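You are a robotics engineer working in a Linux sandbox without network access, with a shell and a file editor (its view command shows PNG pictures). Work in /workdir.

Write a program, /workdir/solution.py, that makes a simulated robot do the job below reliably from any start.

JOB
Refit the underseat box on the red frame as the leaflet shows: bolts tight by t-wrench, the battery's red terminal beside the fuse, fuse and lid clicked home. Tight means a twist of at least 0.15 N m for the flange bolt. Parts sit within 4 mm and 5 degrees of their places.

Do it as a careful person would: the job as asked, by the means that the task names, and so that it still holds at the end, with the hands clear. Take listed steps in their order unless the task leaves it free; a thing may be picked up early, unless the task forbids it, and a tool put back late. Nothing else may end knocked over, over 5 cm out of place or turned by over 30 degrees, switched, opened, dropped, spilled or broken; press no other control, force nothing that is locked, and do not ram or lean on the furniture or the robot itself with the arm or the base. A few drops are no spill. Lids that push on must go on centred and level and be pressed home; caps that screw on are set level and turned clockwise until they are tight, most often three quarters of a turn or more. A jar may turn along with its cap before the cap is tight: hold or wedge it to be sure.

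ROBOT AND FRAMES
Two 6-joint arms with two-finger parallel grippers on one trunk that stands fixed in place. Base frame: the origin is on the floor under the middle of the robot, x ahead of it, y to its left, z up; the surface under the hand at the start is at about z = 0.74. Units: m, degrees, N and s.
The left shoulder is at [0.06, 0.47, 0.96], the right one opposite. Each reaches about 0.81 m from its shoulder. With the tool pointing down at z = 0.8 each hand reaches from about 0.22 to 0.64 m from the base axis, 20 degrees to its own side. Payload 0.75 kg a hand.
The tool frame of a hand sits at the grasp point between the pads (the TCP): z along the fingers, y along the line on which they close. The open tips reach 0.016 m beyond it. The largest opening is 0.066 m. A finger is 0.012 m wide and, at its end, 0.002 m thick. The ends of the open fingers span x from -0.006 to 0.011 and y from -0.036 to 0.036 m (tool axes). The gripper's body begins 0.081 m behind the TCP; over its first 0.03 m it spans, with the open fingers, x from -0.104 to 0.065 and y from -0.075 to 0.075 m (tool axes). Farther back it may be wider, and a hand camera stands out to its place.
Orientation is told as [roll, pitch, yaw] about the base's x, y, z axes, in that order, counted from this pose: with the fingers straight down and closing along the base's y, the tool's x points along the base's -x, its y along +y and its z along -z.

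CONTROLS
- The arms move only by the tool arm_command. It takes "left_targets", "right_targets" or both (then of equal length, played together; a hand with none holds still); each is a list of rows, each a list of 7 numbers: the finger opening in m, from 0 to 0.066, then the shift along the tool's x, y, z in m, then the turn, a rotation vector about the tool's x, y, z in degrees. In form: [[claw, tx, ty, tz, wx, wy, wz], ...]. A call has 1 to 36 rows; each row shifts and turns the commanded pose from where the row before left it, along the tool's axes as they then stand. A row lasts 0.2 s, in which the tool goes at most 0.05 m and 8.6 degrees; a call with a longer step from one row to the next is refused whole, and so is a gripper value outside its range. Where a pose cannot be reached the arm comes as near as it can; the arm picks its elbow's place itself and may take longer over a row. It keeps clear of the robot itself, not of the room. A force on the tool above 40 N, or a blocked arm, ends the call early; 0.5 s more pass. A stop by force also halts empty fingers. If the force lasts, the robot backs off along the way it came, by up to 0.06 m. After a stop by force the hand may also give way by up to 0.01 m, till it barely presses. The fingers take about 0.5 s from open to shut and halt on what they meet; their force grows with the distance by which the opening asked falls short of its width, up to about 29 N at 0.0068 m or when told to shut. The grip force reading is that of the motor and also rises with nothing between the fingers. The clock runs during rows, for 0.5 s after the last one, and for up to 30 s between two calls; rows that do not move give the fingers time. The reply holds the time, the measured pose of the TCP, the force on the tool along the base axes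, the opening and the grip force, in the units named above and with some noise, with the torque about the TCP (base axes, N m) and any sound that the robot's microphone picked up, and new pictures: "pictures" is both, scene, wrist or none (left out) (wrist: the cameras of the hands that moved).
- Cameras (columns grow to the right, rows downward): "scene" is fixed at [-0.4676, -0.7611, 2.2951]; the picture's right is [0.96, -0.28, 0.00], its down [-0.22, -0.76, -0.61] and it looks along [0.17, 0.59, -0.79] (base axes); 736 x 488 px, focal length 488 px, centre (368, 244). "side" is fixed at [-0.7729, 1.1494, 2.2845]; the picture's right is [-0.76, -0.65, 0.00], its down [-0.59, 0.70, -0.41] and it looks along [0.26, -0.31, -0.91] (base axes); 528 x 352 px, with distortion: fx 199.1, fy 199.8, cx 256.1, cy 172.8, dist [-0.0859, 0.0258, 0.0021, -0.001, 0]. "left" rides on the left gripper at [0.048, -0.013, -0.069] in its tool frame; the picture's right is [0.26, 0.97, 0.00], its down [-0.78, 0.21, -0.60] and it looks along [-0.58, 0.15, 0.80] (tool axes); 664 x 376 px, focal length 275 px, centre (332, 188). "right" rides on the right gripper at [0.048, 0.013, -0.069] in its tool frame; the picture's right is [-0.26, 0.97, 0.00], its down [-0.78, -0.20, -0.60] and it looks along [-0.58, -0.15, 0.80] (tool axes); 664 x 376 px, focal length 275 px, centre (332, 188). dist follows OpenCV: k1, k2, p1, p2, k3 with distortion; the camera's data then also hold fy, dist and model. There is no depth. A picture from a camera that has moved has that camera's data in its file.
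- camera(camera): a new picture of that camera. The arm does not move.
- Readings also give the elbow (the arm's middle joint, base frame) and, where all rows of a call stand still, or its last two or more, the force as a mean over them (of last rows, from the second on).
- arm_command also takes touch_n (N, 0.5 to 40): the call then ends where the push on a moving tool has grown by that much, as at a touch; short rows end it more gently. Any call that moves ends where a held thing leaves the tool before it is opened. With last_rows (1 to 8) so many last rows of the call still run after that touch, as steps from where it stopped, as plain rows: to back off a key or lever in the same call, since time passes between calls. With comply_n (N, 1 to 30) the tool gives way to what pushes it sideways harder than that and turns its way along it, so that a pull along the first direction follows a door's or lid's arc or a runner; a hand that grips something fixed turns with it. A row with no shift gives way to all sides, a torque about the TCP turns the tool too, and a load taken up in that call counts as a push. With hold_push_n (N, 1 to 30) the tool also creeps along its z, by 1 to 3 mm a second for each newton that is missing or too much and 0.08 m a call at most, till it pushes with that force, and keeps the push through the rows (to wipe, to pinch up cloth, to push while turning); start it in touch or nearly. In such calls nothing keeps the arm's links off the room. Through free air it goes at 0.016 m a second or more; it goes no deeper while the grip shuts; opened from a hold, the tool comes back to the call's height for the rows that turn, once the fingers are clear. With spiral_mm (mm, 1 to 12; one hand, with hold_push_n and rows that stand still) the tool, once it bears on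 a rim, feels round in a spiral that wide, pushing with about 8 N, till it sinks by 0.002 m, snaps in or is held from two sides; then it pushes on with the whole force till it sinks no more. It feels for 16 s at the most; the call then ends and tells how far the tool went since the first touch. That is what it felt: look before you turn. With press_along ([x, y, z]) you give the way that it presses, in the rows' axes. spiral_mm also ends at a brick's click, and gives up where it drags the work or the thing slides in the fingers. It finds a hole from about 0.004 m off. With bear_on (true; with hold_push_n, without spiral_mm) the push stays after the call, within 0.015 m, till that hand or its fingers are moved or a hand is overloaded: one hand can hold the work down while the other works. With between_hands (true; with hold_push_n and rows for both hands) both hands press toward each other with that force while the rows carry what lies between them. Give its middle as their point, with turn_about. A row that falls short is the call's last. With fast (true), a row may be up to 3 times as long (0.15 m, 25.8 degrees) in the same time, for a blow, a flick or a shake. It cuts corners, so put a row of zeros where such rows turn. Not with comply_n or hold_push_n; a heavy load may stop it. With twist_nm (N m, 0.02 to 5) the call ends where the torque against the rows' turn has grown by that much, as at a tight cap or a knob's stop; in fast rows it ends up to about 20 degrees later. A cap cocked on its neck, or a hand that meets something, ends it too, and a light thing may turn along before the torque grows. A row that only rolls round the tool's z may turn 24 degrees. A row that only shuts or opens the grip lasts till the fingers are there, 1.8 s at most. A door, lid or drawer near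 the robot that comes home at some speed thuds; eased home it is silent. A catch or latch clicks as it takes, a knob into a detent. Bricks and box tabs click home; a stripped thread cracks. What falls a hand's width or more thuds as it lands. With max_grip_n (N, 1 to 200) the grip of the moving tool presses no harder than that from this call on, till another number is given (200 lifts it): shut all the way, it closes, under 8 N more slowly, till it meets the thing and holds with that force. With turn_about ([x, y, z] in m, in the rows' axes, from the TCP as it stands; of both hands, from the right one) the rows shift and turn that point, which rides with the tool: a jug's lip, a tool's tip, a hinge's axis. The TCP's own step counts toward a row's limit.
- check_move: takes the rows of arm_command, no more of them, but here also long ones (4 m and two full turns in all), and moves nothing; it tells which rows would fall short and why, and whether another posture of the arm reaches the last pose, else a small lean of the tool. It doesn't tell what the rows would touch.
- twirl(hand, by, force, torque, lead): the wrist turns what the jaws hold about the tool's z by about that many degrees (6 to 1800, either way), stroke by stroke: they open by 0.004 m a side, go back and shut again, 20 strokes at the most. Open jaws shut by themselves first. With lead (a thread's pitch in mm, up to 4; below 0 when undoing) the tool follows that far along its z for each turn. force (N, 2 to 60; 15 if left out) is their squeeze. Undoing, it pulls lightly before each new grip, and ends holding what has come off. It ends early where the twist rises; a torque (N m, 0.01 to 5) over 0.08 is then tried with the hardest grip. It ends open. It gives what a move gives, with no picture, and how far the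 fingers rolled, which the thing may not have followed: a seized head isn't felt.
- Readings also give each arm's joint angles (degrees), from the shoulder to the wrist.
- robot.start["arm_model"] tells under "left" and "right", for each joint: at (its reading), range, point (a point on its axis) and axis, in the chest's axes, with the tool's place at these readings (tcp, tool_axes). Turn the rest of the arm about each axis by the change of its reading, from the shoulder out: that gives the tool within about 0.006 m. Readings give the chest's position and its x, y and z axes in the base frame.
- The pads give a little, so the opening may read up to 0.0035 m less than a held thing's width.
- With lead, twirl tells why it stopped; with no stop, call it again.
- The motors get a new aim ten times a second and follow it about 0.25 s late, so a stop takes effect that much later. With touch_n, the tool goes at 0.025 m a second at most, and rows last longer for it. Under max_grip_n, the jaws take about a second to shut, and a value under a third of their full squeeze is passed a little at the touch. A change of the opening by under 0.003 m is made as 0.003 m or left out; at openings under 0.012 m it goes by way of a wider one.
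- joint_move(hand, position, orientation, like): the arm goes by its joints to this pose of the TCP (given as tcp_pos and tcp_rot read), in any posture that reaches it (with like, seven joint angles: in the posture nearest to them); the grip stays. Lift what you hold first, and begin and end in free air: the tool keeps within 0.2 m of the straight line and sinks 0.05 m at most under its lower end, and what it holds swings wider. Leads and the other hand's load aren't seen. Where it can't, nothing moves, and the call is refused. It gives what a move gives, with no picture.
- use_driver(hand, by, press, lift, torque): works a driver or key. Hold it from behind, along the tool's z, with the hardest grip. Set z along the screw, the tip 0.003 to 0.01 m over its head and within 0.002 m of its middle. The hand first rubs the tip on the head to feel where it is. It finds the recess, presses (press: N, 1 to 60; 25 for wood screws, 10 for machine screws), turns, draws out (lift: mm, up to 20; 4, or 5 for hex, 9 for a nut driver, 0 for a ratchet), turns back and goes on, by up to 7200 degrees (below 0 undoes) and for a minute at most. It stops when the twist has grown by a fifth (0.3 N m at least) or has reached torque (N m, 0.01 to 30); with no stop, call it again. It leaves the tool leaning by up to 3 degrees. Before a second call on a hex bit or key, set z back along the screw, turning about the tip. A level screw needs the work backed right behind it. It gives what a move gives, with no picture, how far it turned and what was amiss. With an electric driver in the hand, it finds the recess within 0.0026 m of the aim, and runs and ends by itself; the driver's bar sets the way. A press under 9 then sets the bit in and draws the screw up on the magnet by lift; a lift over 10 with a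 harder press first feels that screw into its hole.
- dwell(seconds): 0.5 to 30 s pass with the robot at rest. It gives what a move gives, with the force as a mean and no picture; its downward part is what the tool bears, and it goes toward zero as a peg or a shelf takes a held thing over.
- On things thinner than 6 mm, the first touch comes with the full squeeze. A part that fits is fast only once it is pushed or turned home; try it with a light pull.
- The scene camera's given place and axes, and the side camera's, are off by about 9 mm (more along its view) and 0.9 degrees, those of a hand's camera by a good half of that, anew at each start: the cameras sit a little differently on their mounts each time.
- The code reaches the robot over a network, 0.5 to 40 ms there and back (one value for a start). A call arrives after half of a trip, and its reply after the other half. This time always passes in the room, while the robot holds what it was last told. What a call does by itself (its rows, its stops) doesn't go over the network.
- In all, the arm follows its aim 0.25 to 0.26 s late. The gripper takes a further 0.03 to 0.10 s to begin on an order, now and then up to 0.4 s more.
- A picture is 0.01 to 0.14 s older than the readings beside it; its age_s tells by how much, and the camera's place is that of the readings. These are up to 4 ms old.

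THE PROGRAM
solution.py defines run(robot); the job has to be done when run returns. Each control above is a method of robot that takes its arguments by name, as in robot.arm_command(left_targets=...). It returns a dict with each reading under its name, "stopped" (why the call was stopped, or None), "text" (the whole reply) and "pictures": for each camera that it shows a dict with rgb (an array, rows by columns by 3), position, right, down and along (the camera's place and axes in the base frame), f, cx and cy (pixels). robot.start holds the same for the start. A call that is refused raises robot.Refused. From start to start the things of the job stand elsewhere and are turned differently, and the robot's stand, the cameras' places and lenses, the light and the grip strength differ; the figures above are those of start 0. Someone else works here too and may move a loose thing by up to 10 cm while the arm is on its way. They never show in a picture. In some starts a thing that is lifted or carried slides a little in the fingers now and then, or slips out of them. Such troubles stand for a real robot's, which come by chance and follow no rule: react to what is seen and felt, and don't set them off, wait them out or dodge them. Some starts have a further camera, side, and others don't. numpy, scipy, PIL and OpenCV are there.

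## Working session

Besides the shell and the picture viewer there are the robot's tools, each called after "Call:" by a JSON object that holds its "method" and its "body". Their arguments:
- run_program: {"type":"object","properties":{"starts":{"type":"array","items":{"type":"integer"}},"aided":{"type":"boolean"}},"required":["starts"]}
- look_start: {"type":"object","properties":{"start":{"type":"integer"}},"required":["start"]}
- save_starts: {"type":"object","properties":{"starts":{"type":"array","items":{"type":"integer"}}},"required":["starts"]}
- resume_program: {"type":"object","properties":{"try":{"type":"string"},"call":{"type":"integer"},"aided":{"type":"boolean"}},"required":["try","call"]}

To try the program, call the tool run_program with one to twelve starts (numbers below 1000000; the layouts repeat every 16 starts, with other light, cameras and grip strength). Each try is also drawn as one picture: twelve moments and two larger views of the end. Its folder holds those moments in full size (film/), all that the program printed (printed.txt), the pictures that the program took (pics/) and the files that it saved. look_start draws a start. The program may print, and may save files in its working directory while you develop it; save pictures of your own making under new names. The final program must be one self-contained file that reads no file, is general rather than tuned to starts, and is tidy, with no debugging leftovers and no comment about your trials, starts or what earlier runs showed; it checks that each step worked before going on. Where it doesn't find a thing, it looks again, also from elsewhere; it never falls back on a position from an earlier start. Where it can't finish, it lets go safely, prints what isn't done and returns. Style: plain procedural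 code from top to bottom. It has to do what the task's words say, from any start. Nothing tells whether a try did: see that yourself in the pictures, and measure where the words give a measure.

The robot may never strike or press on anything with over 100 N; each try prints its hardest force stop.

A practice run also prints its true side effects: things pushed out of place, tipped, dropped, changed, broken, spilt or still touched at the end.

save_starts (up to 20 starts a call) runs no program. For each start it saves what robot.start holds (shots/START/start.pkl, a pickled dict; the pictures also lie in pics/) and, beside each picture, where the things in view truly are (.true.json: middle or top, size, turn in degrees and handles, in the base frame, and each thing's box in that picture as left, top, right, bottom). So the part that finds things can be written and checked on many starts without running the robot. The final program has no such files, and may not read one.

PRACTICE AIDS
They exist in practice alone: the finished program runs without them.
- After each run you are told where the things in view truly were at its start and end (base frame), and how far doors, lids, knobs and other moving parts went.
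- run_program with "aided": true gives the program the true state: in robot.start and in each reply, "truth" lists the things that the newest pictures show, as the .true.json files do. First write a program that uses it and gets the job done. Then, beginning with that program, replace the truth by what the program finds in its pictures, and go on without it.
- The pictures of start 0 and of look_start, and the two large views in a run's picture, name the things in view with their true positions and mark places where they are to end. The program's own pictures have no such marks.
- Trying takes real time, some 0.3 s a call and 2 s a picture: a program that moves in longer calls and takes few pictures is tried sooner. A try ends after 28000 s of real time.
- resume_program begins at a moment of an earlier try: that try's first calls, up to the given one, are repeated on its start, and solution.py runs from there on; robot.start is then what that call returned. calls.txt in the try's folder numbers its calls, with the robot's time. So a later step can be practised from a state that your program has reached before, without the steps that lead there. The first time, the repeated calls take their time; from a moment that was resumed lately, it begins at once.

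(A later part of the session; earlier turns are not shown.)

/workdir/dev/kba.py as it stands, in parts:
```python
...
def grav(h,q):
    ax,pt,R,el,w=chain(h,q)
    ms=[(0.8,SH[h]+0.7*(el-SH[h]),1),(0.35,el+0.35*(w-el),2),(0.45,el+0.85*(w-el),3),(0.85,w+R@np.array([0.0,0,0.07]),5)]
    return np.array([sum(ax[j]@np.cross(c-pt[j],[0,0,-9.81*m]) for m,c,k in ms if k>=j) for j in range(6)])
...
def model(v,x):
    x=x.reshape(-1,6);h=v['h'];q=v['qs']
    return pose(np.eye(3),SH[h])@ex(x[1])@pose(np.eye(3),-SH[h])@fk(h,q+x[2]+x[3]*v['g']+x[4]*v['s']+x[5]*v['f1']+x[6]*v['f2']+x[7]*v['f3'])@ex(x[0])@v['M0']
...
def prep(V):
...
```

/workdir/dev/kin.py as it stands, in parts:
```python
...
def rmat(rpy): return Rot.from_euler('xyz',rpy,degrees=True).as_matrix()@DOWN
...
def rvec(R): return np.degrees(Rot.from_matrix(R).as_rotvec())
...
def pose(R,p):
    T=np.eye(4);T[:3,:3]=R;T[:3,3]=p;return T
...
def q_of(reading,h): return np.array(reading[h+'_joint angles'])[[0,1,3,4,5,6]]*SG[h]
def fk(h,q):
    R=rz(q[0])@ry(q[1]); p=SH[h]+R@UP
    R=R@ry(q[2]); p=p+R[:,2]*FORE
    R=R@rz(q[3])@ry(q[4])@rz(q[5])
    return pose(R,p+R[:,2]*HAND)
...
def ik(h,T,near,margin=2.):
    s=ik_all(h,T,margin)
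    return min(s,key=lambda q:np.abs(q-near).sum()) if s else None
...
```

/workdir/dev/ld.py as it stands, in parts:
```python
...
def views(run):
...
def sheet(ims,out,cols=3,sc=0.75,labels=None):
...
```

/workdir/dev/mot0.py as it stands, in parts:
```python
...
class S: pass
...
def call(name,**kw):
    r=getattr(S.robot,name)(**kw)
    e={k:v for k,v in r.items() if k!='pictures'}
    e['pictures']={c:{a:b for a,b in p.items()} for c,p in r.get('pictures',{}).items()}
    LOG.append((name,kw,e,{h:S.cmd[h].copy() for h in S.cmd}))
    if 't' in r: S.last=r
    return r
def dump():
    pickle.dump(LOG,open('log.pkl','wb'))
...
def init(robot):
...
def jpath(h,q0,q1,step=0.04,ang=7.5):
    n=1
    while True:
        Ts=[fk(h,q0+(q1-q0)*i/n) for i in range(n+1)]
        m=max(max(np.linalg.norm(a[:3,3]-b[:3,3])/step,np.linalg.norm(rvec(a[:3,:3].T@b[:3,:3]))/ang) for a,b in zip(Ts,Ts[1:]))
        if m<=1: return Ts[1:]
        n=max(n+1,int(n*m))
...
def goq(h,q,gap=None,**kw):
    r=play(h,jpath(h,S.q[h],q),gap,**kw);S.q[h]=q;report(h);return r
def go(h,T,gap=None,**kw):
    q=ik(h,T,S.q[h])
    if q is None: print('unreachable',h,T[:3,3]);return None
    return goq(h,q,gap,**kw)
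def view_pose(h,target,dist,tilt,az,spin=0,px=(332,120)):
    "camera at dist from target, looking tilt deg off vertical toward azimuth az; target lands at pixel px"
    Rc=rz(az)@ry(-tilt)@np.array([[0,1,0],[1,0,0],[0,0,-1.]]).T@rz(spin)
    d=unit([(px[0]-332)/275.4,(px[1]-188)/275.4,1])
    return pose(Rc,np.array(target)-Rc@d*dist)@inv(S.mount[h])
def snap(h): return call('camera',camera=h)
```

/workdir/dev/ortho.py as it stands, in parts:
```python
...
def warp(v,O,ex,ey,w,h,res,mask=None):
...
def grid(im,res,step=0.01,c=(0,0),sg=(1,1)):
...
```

```bash
cd /workdir/dev; grep -E 'real|!!|unre' ../runs/005_start0/printed.txt; python3 - <<'E'
from ld import *
from kba import grav
L=pickle.load(open('../runs/005_start0/log.pkl','rb'))
h='left'
prev=None
for i,(n,kw,e,cmd) in enumerate(L[:68]):
    if 't' not in e or i<2: continue
    q=q_of(e,h);qc=ik(h,cmd[h],q)
    if prev is None: prev=(qc,q)
    print(i,n[:3],len(kw.get('left_targets',[])),'dc',(qc-prev[0]).round(1),'dm',(q-prev[1]).round(1),'err',(q-qc).round(2), grav(h,q).round(1)[1:5] if i in(2,39,54) else '')
    prev=(qc,q)
V=views('005_start0')
sheet([v['rgb'][::-1,::-1] for v in V[2:]],'../tmp/a.png',3,0.8)
E
```

```text
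real 26.994864463806152
real 13.478535413742065
2 arm 9 dc [0. 0. 0. 0. 0. 0.] dm [0. 0. 0. 0. 0. 0.] err [ 0.11 -0.32 -0.8   0.73  0.68 -0.67] [6.6 4.2 0.1 0.4]
3 dwe 0 dc [0. 0. 0. 0. 0. 0.] dm [ 0.   0.1  0.1  0.  -0.3  0. ] err [ 0.11 -0.22 -0.7   0.73  0.38 -0.67] 
4 dwe 0 dc [0. 0. 0. 0. 0. 0.] dm [0.  0.1 0.1 0.  0.  0. ] err [ 0.11 -0.12 -0.6   0.73  0.38 -0.67] 
5 dwe 0 dc [0. 0. 0. 0. 0. 0.] dm [0. 0. 0. 0. 0. 0.] err [ 0.11 -0.12 -0.6   0.73  0.38 -0.67] 
6 arm 1 dc [ 0.2  0.2 -0.2  0.2  0.2  0.3] dm [0.  0.2 0.  0.1 0.3 0.6] err [-0.14 -0.17 -0.35  0.58  0.43 -0.32] 
7 arm 1 dc [ 0.3  0.3 -0.3  0.2  0.2  0.3] dm [ 0.2  0.   0.  -0.6  0.   0.8] err [-0.19 -0.42 -0.1  -0.27  0.18  0.23] 
8 arm 1 dc [ 0.2  0.2 -0.3  0.3  0.3  0.2] dm [0.3 0.3 0.  0.3 0.3 0.3] err [-0.14 -0.37  0.15 -0.22  0.23  0.28] 
9 arm 1 dc [ 0.3  0.3 -0.2  0.2  0.2  0.3] dm [ 0.3  0.3 -0.1  0.3  0.2  0.4] err [-0.09 -0.32  0.3  -0.17  0.18  0.43] 
10 arm 1 dc [ 0.2  0.2 -0.2  0.3  0.3  0.2] dm [ 0.1  0.1 -0.1  1.2  0.2 -0.9] err [-0.24 -0.47  0.45  0.78  0.13 -0.72] 
11 arm 1 dc [ 0.3  0.3 -0.3  0.3  0.2  0.3] dm [ 0.4  0.4 -0.3 -0.5  0.3  1.1] err [-0.09 -0.32  0.4   0.03  0.18  0.13] 
12 arm 1 dc [ 0.2  0.3 -0.2  0.2  0.2  0.2] dm [ 0.2  0.2 -0.3  0.4  0.4  0.4] err [-0.14 -0.37  0.35  0.18  0.33  0.28] 
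13 arm 1 dc [ 0.3  0.2 -0.3  0.3  0.2  0.3] dm [ 0.3  0.2 -0.1 -0.2  0.   0.3] err [-0.09 -0.42  0.5  -0.27  0.08  0.33] 
14 arm 1 dc [ 0.3  0.3 -0.3  0.3  0.3  0.2] dm [ 0.2  0.2 -0.3  0.4  0.3  0.3] err [-0.14 -0.47  0.45 -0.12  0.13  0.38] 
15 arm 1 dc [ 0.2  0.2 -0.2  0.2  0.2  0.2] dm [ 0.1  0.3 -0.2  1.2  0.1 -0.9] err [-0.29 -0.42  0.5   0.83 -0.02 -0.77] 
16 arm 1 dc [ 0.3  0.3 -0.3  0.3  0.3  0.2] dm [ 0.5  0.3 -0.4 -0.6  0.6  1. ] err [-0.04 -0.37  0.35 -0.02  0.33 -0.02] 
17 arm 1 dc [ 0.3  0.2 -0.2  0.2  0.3  0.3] dm [ 0.   0.3 -0.4  0.5  0.3  0.2] err [-0.29 -0.32  0.2   0.23  0.38 -0.07] 
18 arm 1 dc [ 0.2  0.3 -0.3  0.3  0.3  0.2] dm [0.4 0.1 0.  0.2 0.  0.5] err [-0.14 -0.47  0.45  0.18  0.13  0.18] 
19 arm 1 dc [ 0.3  0.2 -0.2  0.2  0.2  0.3] dm [ 0.2  0.1  0.  -0.1  0.   0.4] err [-0.19 -0.62  0.7  -0.17 -0.12  0.33] 
20 dwe 0 dc [0. 0. 0. 0. 0. 0.] dm [ 0.1  0.1 -0.1  0.   0.   0. ] err [-0.09 -0.52  0.6  -0.17 -0.12  0.33] 
21 dwe 0 dc [0. 0. 0. 0. 0. 0.] dm [0. 0. 0. 0. 0. 0.] err [-0.09 -0.52  0.6  -0.17 -0.12  0.33] 
22 arm 1 dc [-0.3 -0.2  0.2 -0.2 -0.2 -0.3] dm [ 0.   0.1 -0.1  0.2  0.  -0.3] err [ 0.16 -0.17  0.25  0.28  0.13  0.28] 
23 arm 1 dc [-0.2 -0.3  0.3 -0.3 -0.3 -0.2] dm [-0.3  0.   0.  -0.3 -0.1 -0.2] err [0.11 0.08 0.   0.23 0.28 0.33] 
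24 arm 1 dc [-0.3 -0.2  0.2 -0.2 -0.3 -0.3] dm [-0.2  0.   0.  -0.1 -0.1 -0.5] err [ 0.16  0.33 -0.25  0.38  0.43  0.08] 
25 arm 1 dc [-0.3 -0.3  0.3 -0.3 -0.3 -0.2] dm [-0.2  0.   0.1 -0.3 -0.5  0. ] err [ 0.21  0.58 -0.4   0.33  0.18  0.33] 
26 arm 1 dc [-0.2 -0.2  0.2 -0.2 -0.2 -0.2] dm [-0.3 -0.1  0.1 -0.3  0.  -0.3] err [ 0.16  0.73 -0.55  0.28  0.43  0.28] 
27 arm 1 dc [-0.3 -0.3  0.3 -0.3 -0.3 -0.2] dm [-0.3  0.   0.3  0.  -0.4 -0.6] err [ 0.11  0.98 -0.5   0.53  0.28 -0.07] 
28 arm 1 dc [-0.3 -0.2  0.3 -0.3 -0.2 -0.3] dm [-0.3  0.   0.1 -0.1 -0.1 -0.4] err [ 0.06  1.23 -0.65  0.68  0.43 -0.22] 
29 arm 1 dc [-0.2 -0.3  0.2 -0.2 -0.2 -0.2] dm [-0.1 -0.1  0.  -0.1  0.  -0.1] err [ 0.21  1.38 -0.9   0.83  0.68 -0.07] 
30 arm 1 dc [-0.3 -0.3  0.3 -0.3 -0.2 -0.3] dm [-0.2 -0.4  0.5 -1.  -0.6  0.3] err [ 0.26  1.23 -0.65  0.08  0.33  0.48] 
31 arm 1 dc [-0.2 -0.2  0.2 -0.3 -0.3 -0.2] dm [-0.2 -0.2  0.1 -0.6  0.  -0.2] err [ 0.31  1.28 -0.8  -0.27  0.58  0.53] 
32 arm 1 dc [-0.3 -0.3  0.2 -0.2 -0.2 -0.3] dm [-0.4 -0.4  0.6  0.5 -0.6 -0.7] err [ 0.16  1.13 -0.45  0.48  0.23  0.08] 
33 arm 1 dc [-0.2 -0.2  0.3 -0.3 -0.3 -0.2] dm [-0.3 -0.3  0.  -0.1  0.  -0.6] err [ 0.11  1.08 -0.7   0.63  0.48 -0.27] 
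34 arm 1 dc [-0.3 -0.3  0.3 -0.2 -0.2 -0.3] dm [-0.2 -0.2  0.3 -0.1  0.  -0.2] err [ 0.16  1.13 -0.65  0.78  0.73 -0.22] 
35 arm 1 dc [-0.2 -0.2  0.2 -0.2 -0.2 -0.2] dm [-0.1 -0.2  0.3 -0.9 -0.6  0.1] err [ 0.31  1.18 -0.6   0.13  0.38  0.13] 
36 dwe 0 dc [0. 0. 0. 0. 0. 0.] dm [-0.1 -0.1  0.1  0.  -0.1  0. ] err [ 0.21  1.08 -0.5   0.13  0.28  0.13] 
37 dwe 0 dc [0. 0. 0. 0. 0. 0.] dm [ 0.  -0.1  0.1  0.   0.   0. ] err [ 0.21  0.98 -0.4   0.13  0.28  0.13] 
38 arm 8 dc [ -4.5  -4.1   1.8  12.8  46.4 -43.7] dm [ -4.5  -4.5   2.1  12.8  45.6 -43.8] err [ 0.17  0.56 -0.14  0.1  -0.51  0.07] 
39 arm 2 dc [ 0.1  2.3 -1.8  2.2 -0.9 -0.4] dm [-0.1  1.1 -1.   1.9 -0.3 -0.3] err [ 0.01 -0.59  0.64 -0.24  0.13  0.15] [ 6.   3.8 -0.   0. ]
40 arm 5 dc [-0.5 -2.  -0.6 -1.   1.1 -0.5] dm [-0.3 -0.5 -0.7 -0.3  0.7 -0.4] err [ 0.22  0.91  0.52  0.43 -0.3   0.22] 
41 arm 3 dc [ 1.9 -1.2  2.1 -3.1 -0.7 -0.6] dm [ 1.5 -1.3  1.2 -3.1 -0.2 -0.6] err [-0.18  0.84 -0.41  0.43  0.17  0.25] 
42 arm 2 dc [-0.2 -0.1  0.2  4.2  2.8  2.6] dm [ 0.2 -0.4  0.5  3.7  2.2  2.1] err [ 0.21  0.56 -0.07 -0.1  -0.42 -0.26] 
43 arm 3 dc [-1.  -0.  -1.6 -0.1 -2.2 -3. ] dm [-1.  -0.1 -0.9  0.1 -1.6 -2.6] err [0.26 0.47 0.65 0.05 0.21 0.19] 
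44 arm 4 dc [ 1.2  1.7  3.8 -4.7  0.1  1.7] dm [ 0.6  0.7  2.6 -4.4  0.   1.2] err [-0.32 -0.51 -0.53  0.3   0.14 -0.33] 
45 arm 3 dc [-3.6  0.1 -0.3  2.8 -1.3  1.9] dm [-3.1  0.3  0.1  2.4 -1.1  1.8] err [ 0.15 -0.35 -0.11 -0.06  0.39 -0.43] 
46 arm 3 dc [ 2.2  0.6 -3.5  1.1  2.1 -0.3] dm [ 2.   0.6 -2.8  1.3  1.4  0.1] err [-0.09 -0.31  0.62  0.1  -0.33 -0.07] 
47 arm 5 dc [-1.6  0.2  0.2 -3.7  0.9  0.4] dm [-1.4  0.1 -0.2 -3.3  0.9  0.2] err [ 0.11 -0.45  0.2   0.49 -0.29 -0.24] 
48 arm 5 dc [ 1.4 -2.6 -0.9  2.8 -0.7 -0.1] dm [ 1.2 -1.2 -0.8  2.3  0.   0. ] err [-0.09  0.99  0.32 -0.03  0.39 -0.11] 
49 arm 1 dc [-1.  -0.3  3.2  0.8  1.2 -3.4] dm [-0.8 -0.3  1.9  1.1  1.  -3.2] err [ 0.06  0.98 -0.94  0.27  0.17  0.11] 
50 arm 3 dc [ 3.1  1.  -0.2 -3.9 -1.5  3.8] dm [ 2.7 -0.1  0.4 -3.7 -1.2  3.2] err [-0.31 -0.16 -0.29  0.48  0.42 -0.53] 
51 arm 5 dc [-0.3  2.3  0.4  1.1  0.5 -3.5] dm [ 0.   1.9  0.4  0.6 -0.2 -2.8] err [ 0.03 -0.57 -0.25 -0.03 -0.26  0.21] 
52 arm 5 dc [-3.8 -0.3 -2.5  0.6 -2.3  2.4] dm [-3.6  0.2 -1.4  0.8 -2.2  2.1] err [ 0.25 -0.07  0.83  0.12 -0.2  -0.09] 
53 arm 7 dc [  1.3  19.2 -21.9  10.9 -40.7  11.5] dm [  0.8  19.2 -22.3  11.  -39.9  11.3] err [-0.28 -0.03  0.41  0.2   0.57 -0.26] 
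54 arm 2 dc [-1.6 -0.5 -2.5 -1.2 -0.4 -2. ] dm [-1.4  0.1 -2.9 -0.6 -0.4 -2.2] err [-0.07  0.59 -0.02  0.79  0.57 -0.49] [ 8.5  4.3 -0.1  0.4]
55 arm 4 dc [1.  1.6 3.2 0.8 2.2 2.6] dm [0.7 0.9 2.8 0.9 1.6 2.1] err [-0.38 -0.16 -0.46  0.84 -0.07 -1.02] 
56 arm 1 dc [ 2.1 -1.9 -0.6 -1.2  0.6 -1.9] dm [ 2.6 -0.3  0.  -1.6  0.6 -0.7] err [ 0.07  1.46  0.1   0.42 -0.11  0.23] 
57 arm 2 dc [-3.7 -0.4  1.1  2.5 -4.3  0.7] dm [-3.7 -0.4  0.5  2.1 -3.6  0.5] err [ 0.06  1.48 -0.5   0.01  0.63  0.06] 
58 arm 3 dc [ 1.7  2.  -1.5 -0.6  3.6  1.8] dm [ 1.4  0.4 -0.7 -0.1  2.8  1.4] err [-0.28 -0.16  0.33  0.47 -0.13 -0.29] 
59 arm 2 dc [ 0.1 -1.5 -1.7 -1.9 -2.8 -2.1] dm [ 0.1  0.  -1.8 -1.6 -1.9 -2.2] err [-0.32  1.33  0.27  0.78  0.75 -0.43] 
60 arm 4 dc [-0.7  1.   4.3  2.9  2.5  2.2] dm [-0.3 -0.1  3.3  2.2  1.8  2.7] err [ 0.06  0.18 -0.74  0.13  0.02  0.05] 
61 arm 3 dc [ 3.   0.6 -2.4 -3.5 -1.5 -2.7] dm [ 2.8  0.3 -1.6 -3.1 -1.  -3.1] err [-0.17 -0.08  0.01  0.52  0.53 -0.32] 
62 arm 5 dc [-3.9 -0.9  1.4  1.1  1.4  1.6] dm [-3.8  0.   0.6  1.2  1.1  1.1] err [-0.04  0.84 -0.81  0.63  0.23 -0.79] 
63 arm 2 dc [ 4.2 -0.5 -2.4  2.8 -3.2  1. ] dm [ 4.   0.  -1.9  2.5 -2.4  1.3] err [-0.2   1.36 -0.26  0.37  1.05 -0.53] 
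64 arm 2 dc [-3.9 -0.  -0.3 -0.   1.3  1.2] dm [-3.8  0.  -0.3 -0.3  0.8  1.9] err [-0.12  1.4  -0.25  0.09  0.52  0.17] 
65 arm 4 dc [ 2.5  0.6  0.4 -2.2  2.8 -3.9] dm [ 2.6  0.  -0.1 -2.2  2.3 -3.9] err [-0.04  0.76 -0.73  0.12  0.07  0.14] 
66 arm 4 dc [ 1.5  1.2  0.3  1.2 -2.8  0.9] dm [ 1.4  0.2  0.6  0.9 -2.5  1. ] err [-0.12 -0.22 -0.38 -0.21  0.37  0.23] 
67 arm 3 dc [-4.9 -1.3  3.1 -1.8  1.8  0.3] dm [-4.7  0.   3.  -0.9  1.3 -0.3] err [ 0.04  1.1  -0.44  0.67 -0.17 -0.37] 
```

View /workdir/tmp/a.png

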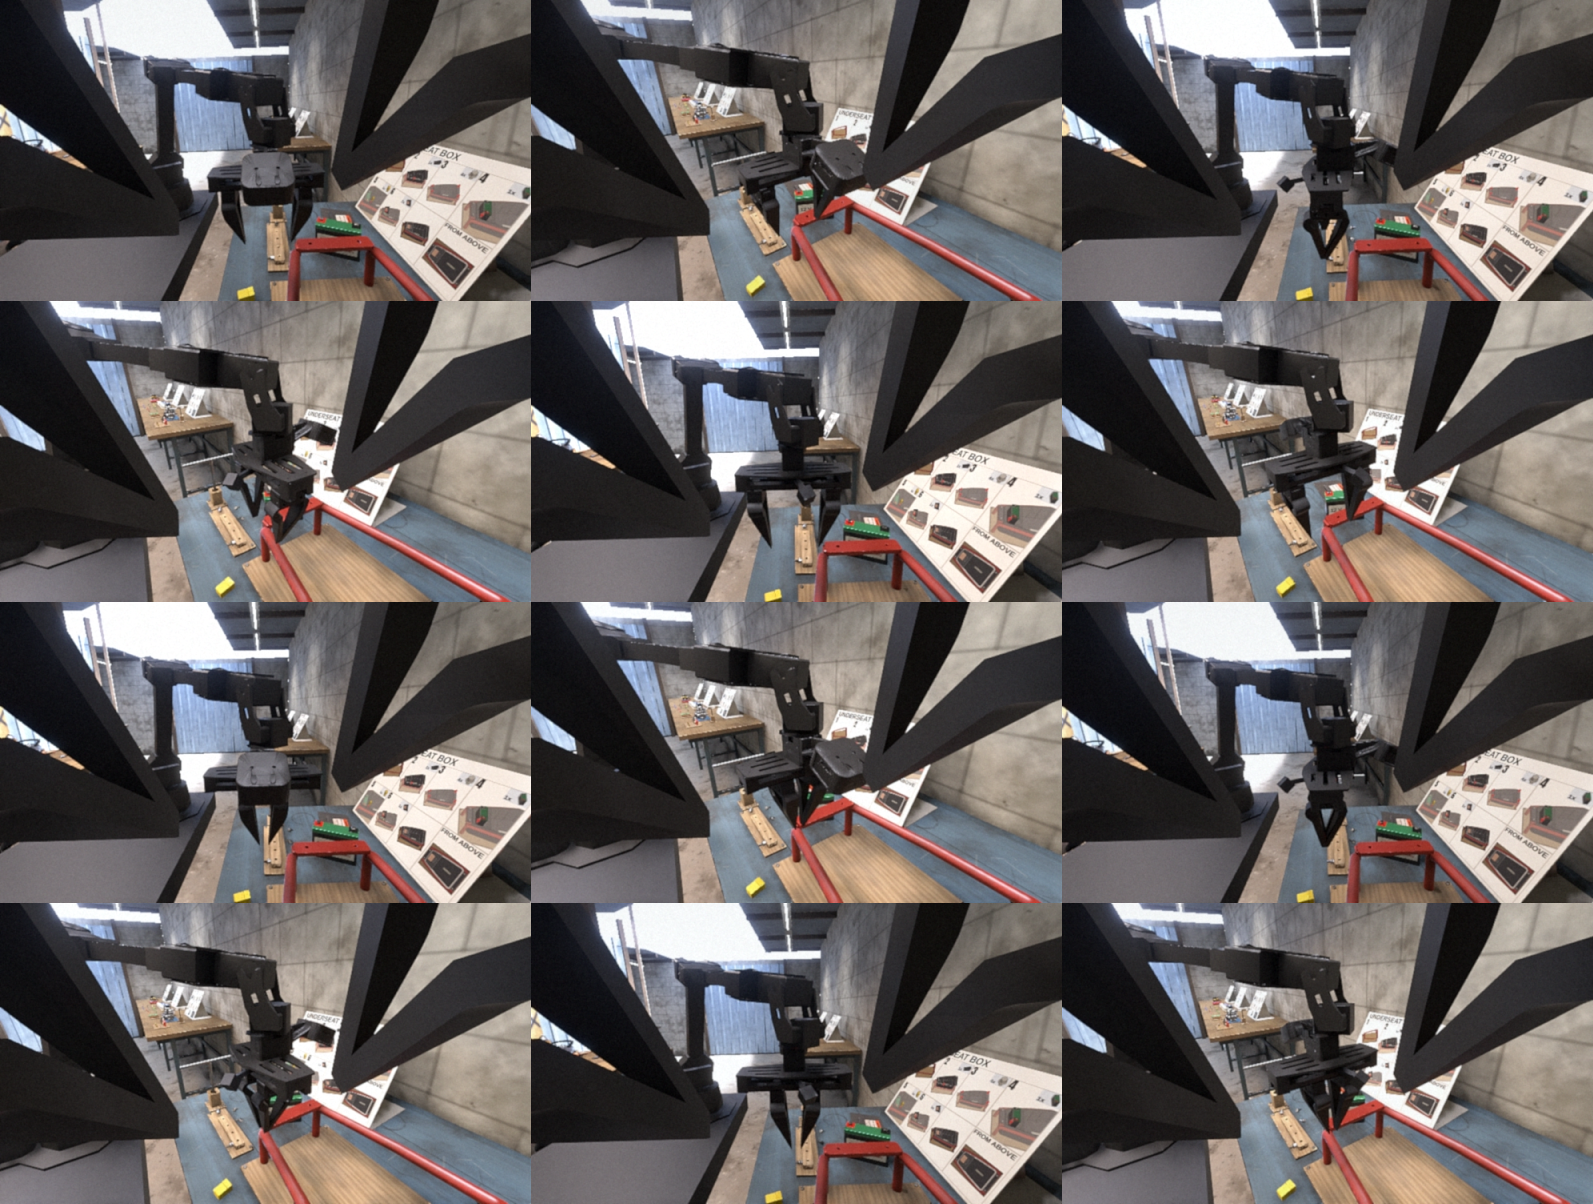

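```bash
cd /workdir/dev; python3 - <<'E'
from ortho import *
from kba import model,prep
L=pickle.load(open('../runs/005_start0/log.pkl','rb'))
h='left'
for i,(n,kw,e,cmd) in enumerate(L[:38]):
    if 't' not in e or i<2: continue
    T=pose(rmat(e[h+'_tcp_rot']),e[h+'_tcp_pos'])
    if i%1==0: print(i,((T-cmd[h])[:3,3]*1000).round(1),rvec(T[:3,:3]@cmd[h][:3,:3].T).round(1),q_of(e,h) if i==2 else '')
V=views('005_start0')
V0,R,*_=pickle.load(open('/workdir/tmp/kba_off.pkl','rb'));th=R[2]
prep(V)
ims=[]
for k,(ex,ey) in ((4,(0,2)),(10,(0,2)),(6,(1,2)),(12,(1,2))):
    v=V[k];v['Tt']=model(v,th[1])
    Tl=fk('left',q_of(v['last'],'left')+th[0][12:18])
    O=Tl[:3,3]-Tl[:3,2]*0.08
    im,m,dep=warp(v,O,Tl[:3,ex],Tl[:3,ey],0.26,0.22,0.0004)
    ims.append(grid((255*(im/255)**0.55).astype(np.uint8),0.0004,0.01,(0,-0.08)))
sheet(ims,'../tmp/a.png',2,1)
E
```

```text
2 [2.1 1.3 6.7] [-0.  -0.5  0.3] [-22.   10.5  98.3 -12.1  26.6  16.5]
3 [2.3 0.9 5.6] [-0.  -0.5  0.3] 
4 [1.9 0.8 4.8] [ 0.  -0.4  0.3] 
5 [1.7 1.  4.3] [ 0.  -0.4  0.3] 
6 [-0.4 -1.   3.1] [ 0.1 -0.2 -0.2] 
7 [-1.  -1.5  3.7] [-0.2 -0.3 -0.2] 
8 [-2.2 -0.9  1.2] [-0.1  0.1 -0.2] 
9 [-2.1 -0.5  0.5] [ 0.1  0.1 -0.3] 
10 [-3.   0.2 -0. ] [0.3 0.1 0. ] 
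11 [-2.7 -0.2 -0.1] [ 0.1  0.2 -0.2] 
12 [-2.9 -0.5  0.3] [ 0.4  0.1 -0.4] 
13 [-3.1 -0.7  0.4] [-0.1  0.  -0.2] 
14 [-3.  -0.7  1.1] [ 0.1  0.  -0.4] 
15 [-2.7 -0.2  0.7] [0.2 0.1 0. ] 
16 [-2.5 -0.2  0.6] [-0.   0.2 -0.1] 
17 [-2.6 -1.5  0.8] [ 0.2  0.2 -0.3] 
18 [-2.7  0.2  0.5] [ 0.2  0.  -0.3] 
19 [-3.3 -0.8  1.2] [-0.  -0.1 -0.3] 
20 [-2.9 -0.6  1.2] [-0.  -0.1 -0.2] 
21 [-2.6 -0.3  1.2] [-0.  -0.1 -0.2] 
22 [-1.   2.3 -0.3] [ 0.4  0.  -0.2] 
23 [-0.1  2.1 -1. ] [ 0.5  0.1 -0.1] 
24 [ 0.4  1.7 -2.4] [ 0.5  0.3 -0.1] 
25 [ 2.6  1.2 -2.5] [ 0.5  0.  -0.1] 
26 [ 2.7  1.6 -3.9] [ 0.6  0.3 -0.2] 
27 [ 2.4  0.8 -6.5] [ 0.6  0.5 -0.1] 
28 [ 2.8  0.3 -7.9] [ 0.8  0.7 -0.1] 
29 [ 3.5  1.3 -8.3] [ 1.   0.8 -0.2] 
30 [ 3.2  0.9 -7.9] [ 0.7  0.7 -0.2] 
31 [ 3.3  1.2 -8. ] [ 0.4  1.  -0.1] 
32 [ 2.5  1.  -8.3] [ 0.8  0.7 -0.1] 
33 [ 2.6  0.7 -6.9] [0.7 0.7 0. ] 
34 [ 2.6  1.7 -7.6] [ 0.9  0.9 -0. ] 
35 [ 3.   1.3 -7.5] [0.4 0.8 0.1] 
36 [ 2.5  0.9 -7.4] [0.4 0.8 0. ] 
37 [ 2.3  0.8 -7.5] [0.4 0.7 0. ] 
```

View /workdir/tmp/a.png

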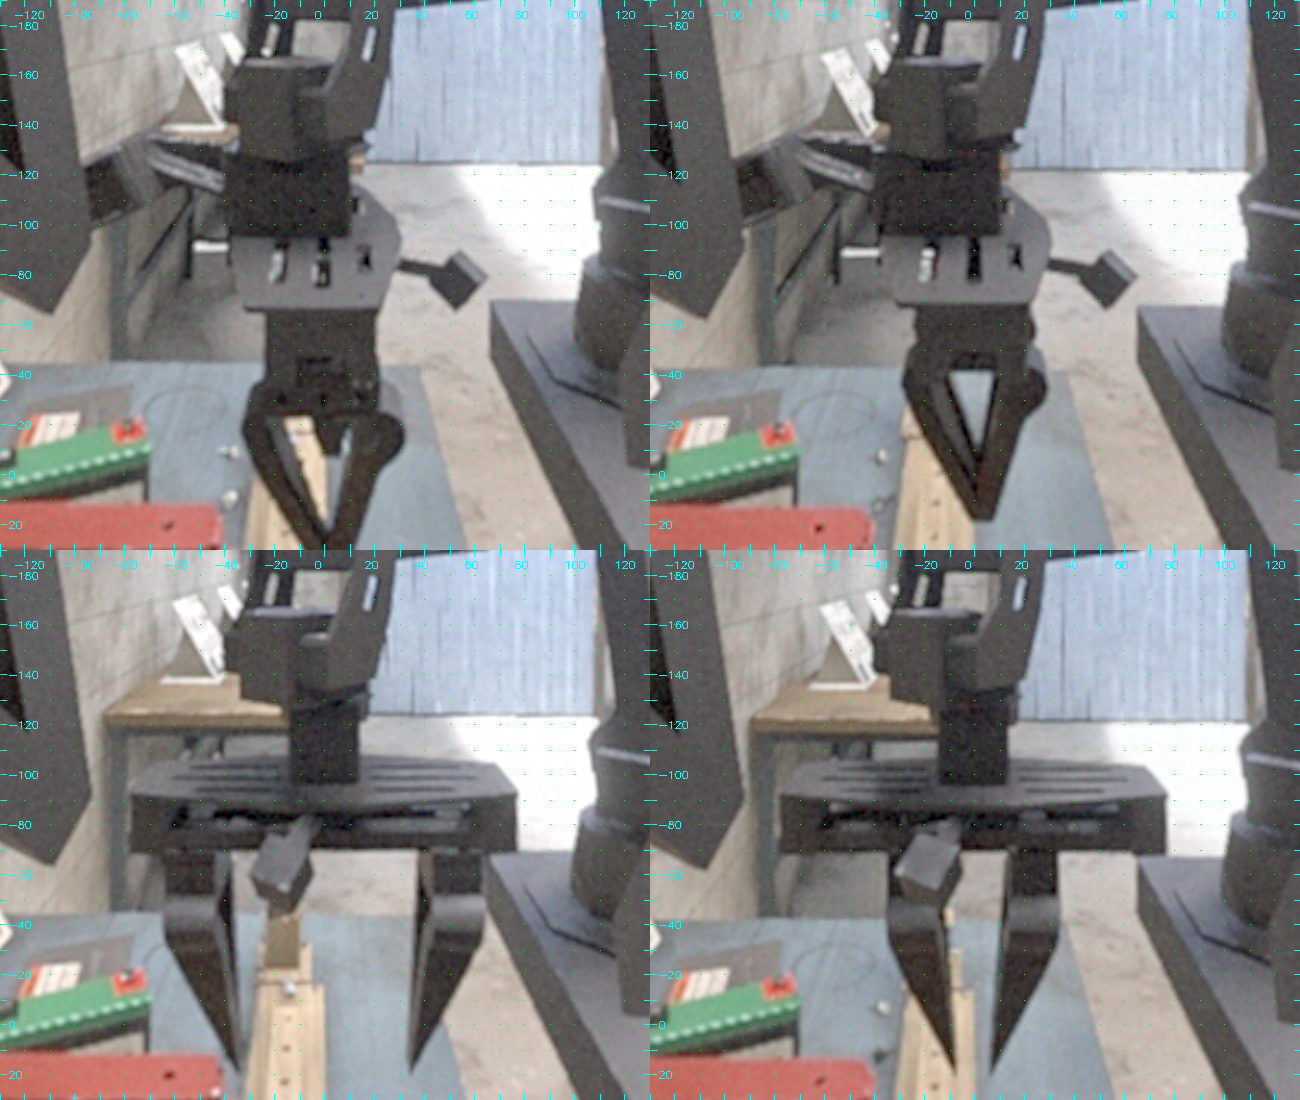

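```bash
cd /workdir
cat > dev/e3.py <<'E'
def run(robot):
    init(robot)
    rng=np.random.default_rng(2)
    try:
        go('right',pose(rmat([0,0,0]),[0.4,-0.4,1.05]))
        def tour(h,targets):
            for tg,dist,n,zmin,tilt in targets:
                k=0
                for _ in range(4000):
                    T=view_pose(h,tg,dist*rng.uniform(.9,1.2),rng.uniform(*tilt),rng.uniform(-180,180),rng.uniform(-180,180),(rng.uniform(300,370),rng.uniform(90,190)))
                    q=ik(h,T,S.q[h],6)
                    if q is None or abs(q[3])>100 or q[4]<12 or q[2]<30 or T[2,3]<zmin or T[2,2]>-0.3: continue
                    Ts=jpath(h,S.q[h],q)
                    def bad(t):
                        P=np.array([[0,.04,.016],[0,-.04,.016],[-.104,0,-.1],[.065,0,-.075],[0,.075,-.08],[0,-.075,-.08]])@t[:3,:3].T+t[:3,3]
                        return any(p[2]<min(zmin,S.cmd[h][2,3])-0.03 or (p[1]>0.5 and p[0]<0.51 and p[2]<0.935) or (p[1]>0.14 and p[2]<0.78+(p[0]-0.66)*1.4) or p[1]<-0.55 for p in P)
                    if any(bad(t) for t in Ts): continue
                    goq(h,q);snap(h);k+=1
                    if k==n:break
        tour('left',[([0.59,0.5,0.75],0.24,5,0.9,(0,50)),([0.395,0.54,0.80],0.26,6,0.9,(30,80)),([0.40,0.41,0.75],0.22,7,0.89,(0,50)),([0.54,0.35,0.83],0.17,4,0.9,(0,50)),([0.32,0.23,0.75],0.22,5,0.89,(0,60)),([0.49,0.22,0.85],0.15,7,0.9,(0,70)),([0.33,0.0,0.75],0.3,7,0.91,(0,60))])
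        go('left',pose(rmat([0,0,0]),[0.35,0.45,1.08]))
        tour('right',[([0.33,0.05,0.75],0.3,7,0.91,(0,60)),([0.45,-0.27,0.81],0.2,10,0.895,(0,35)),([0.47,-0.32,0.81],0.14,5,0.89,(0,35)),([0.55,-0.32,0.8],0.32,6,0.93,(0,50)),([0.70,-0.4,0.83],0.22,5,0.92,(0,60)),([0.5,-0.13,0.85],0.17,7,0.9,(0,70)),([0.42,-0.25,0.8],0.25,4,0.89,(55,80))])
    finally: dump()
E
cat dev/kin.py dev/mot0.py dev/e3.py > solution.py
```

```text
(no output)
```

Call:
{"method": "run_program", "body": {"starts": [0], "aided": true}}

```text
start 0: the program ran to its end; ended at 330 s after 177 calls; force stops 0; side effects: none; picture: runs/006_start0/film.png
truly, at the start (base frame, m): underseat box middle [0.55, -0.319, 0.795], turned -29.0 degrees; slim battery middle [0.544, 0.352, 0.787], turned -114.0 degrees; flange bolt middle [0.442, 0.474, 0.747], turned -140.0 degrees; flange bolt middle [0.388, 0.484, 0.755], turned -108.0 degrees; flange bolt middle [0.429, 0.415, 0.747], turned 37.0 degrees; fuse block middle [0.307, 0.223, 0.748], turned -166.0 degrees; battery lid middle [0.597, 0.506, 0.749], turned 169.0 degrees; short t-wrench middle [0.395, 0.54, 0.83], turned 0.0 degrees; leaflet middle [0.794, 0.387, 0.873], turned -88.0 degrees
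truly, at the end (base frame, m): underseat box middle [0.55, -0.319, 0.795], turned -29.0 degrees; slim battery middle [0.544, 0.352, 0.787], turned -114.0 degrees; flange bolt middle [0.363, 0.324, 0.755], turned 79.0 degrees; fuse block middle [0.307, 0.223, 0.748], turned -166.0 degrees; battery lid middle [0.597, 0.506, 0.749], turned 169.0 degrees; short t-wrench middle [0.395, 0.54, 0.83], turned 0.0 degrees; coolant bottle middle [0.382, -0.657, 1.059], turned 176.0 degrees
54  0.978] err [-3.6  0.8 -1.1] [0.9 0.2 0.3] q [ 27.  40.  59. -51.  80. -65.] dq [ 0.  -1.1  1.7  0.7 -0.9  0.4] F [-11.1, -6.6, -0.8]
right t 279.7 p [ 0.667 -0.374  1.   ] err [-3.7 -1.  -2.3] [ 0.7  0.6 -0.1] q [  13.   43.   39.  -14.   78. -158.] dq [-0.3 -0.9  1.9  0.8 -0.5 -0.1] F [-17.1, -3.0, -2.8]
right t 283.2 p [ 0.628 -0.396  0.932] err [ -0.6   1.6 -12.9] [ 0.5  1.7 -0.3] q [ 19.  26. 100. -90.  36. -36.] dq [ 0.1  1.3 -0.5  2.1 -0.2 -1.3] F [11.0, 4.7, -4.6]
right t 285.2 p [ 0.643 -0.341  0.922] err [-0.9  2.9 -0.6] [0.8 0.2 0.1] q [ 28.  53.  46. -53.  83. -82.] dq [ 0.1 -0.3  0.2  0.8 -0.2 -0. ] F [-14.8, -8.3, -0.1]
right t 288.6 p [ 0.511 -0.181  0.955] err [-2.5  1.5 -8.4] [-0.2  1.2  0.4] q [  27.   23.   83.   21.   54. -151.] dq [ 0.2  0.9  0.   0.3  0.3 -0.4] F [12.5, 7.1, -0.9]
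right t 293.6 p [ 0.508 -0.163  0.952] err [-1.5 -0.5  2.9] [ 0.6  0.3 -0.1] q [28. 43. 46. 17. 93. 15.] dq [-0.2 -0.5  0.5  0.7  0.  -0.1] F [-15.0, -7.9, -3.1]
right t 298.7 p [ 0.511 -0.104  0.936] err [-3.2  0.5  4.5] [ 0.7  0.4 -0.5] q [  50.   48.   44.  -33.   86. -118.] dq [ 0.1 -0.7  0.2  0.6  0.5  0.3] F [-8.5, -10.8, 0.3]
right t 302.7 p [ 0.425 -0.18   0.915] err [-2.1  1.3 -1.1] [-0.2  0.5  0.2] q [ 49.   9. 122. -82.  24.  18.] dq [ 0.2  0.  -0.2  1.7  0.1 -1.5] F [6.5, 7.8, -4.3]
right t 307.5 p [ 0.481 -0.07   0.92 ] err [-0.5  0.9  4.7] [ 0.6 -0.1 -0.1] q [  62.   61.   40.  -67.   96. -138.] dq [ 0.1 -0.5  0.   0.3 -0.   0. ] F [-8.0, -15.6, 1.2]
right t 309.6 p [ 0.483 -0.134  0.948] err [-0.4  0.4 -5.3] [-0.6  0.7 -0.1] q [  47.   20.   92.  -36.   41. -137.] dq [ 0.1  0.7 -0.4  0.4  0.5 -0.4] F [7.6, 8.4, -2.0]
right t 318.5 p [ 0.464 -0.09   0.926] err [-2.1  0.1  3.7] [0.5 0.4 0.1] q [ 56.  42.  59. -38.  81. 152.] dq [ 0.  -0.8  0.6  0.6 -0.2 -0.3] F [-6.8, -11.2, -0.8]
right t 320.5 p [ 0.367 -0.116  0.925] err [-0.7 -0.4 -5.9] [-0.2  0.5  0.2] q [ 62.  36.  70. -31.  93. 124.] dq [-0.1  0.4  0.5  0.3 -0.5 -0. ] F [7.0, 12.0, -3.0]
right t 322.5 p [ 0.341 -0.114  0.922] err [-1.7  0.7  3.5] [ 0.5 -0.2 -0. ] q [ 62.  37.  67. -23.  99.  80.] dq [ 0.1 -0.6  0.3  0.2 -0.1  0.2] F [-6.4, -11.0, -1.1]
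right t 324.1 p [ 0.32  -0.19   0.924] err [-3.1  1.3 -3.9] [-0.4  0.5 -0.1] q [ 61.  21.  95. -28.  86.  49.] dq [ 0.3  0.6 -0.   0.4  0.1  0.2] F [5.9, 11.1, -1.3]
right t 329.7 p [ 0.506 -0.242  0.922] err [-2.2  0.8  1.8] [ 0.3  0.2 -0.2] q [  23.   48.   43.   12.  107. -150.] dq [ 0.  -0.6  0.9  0.4 -0.2  0.1] F [-17.2, -7.7, -2.5]
```

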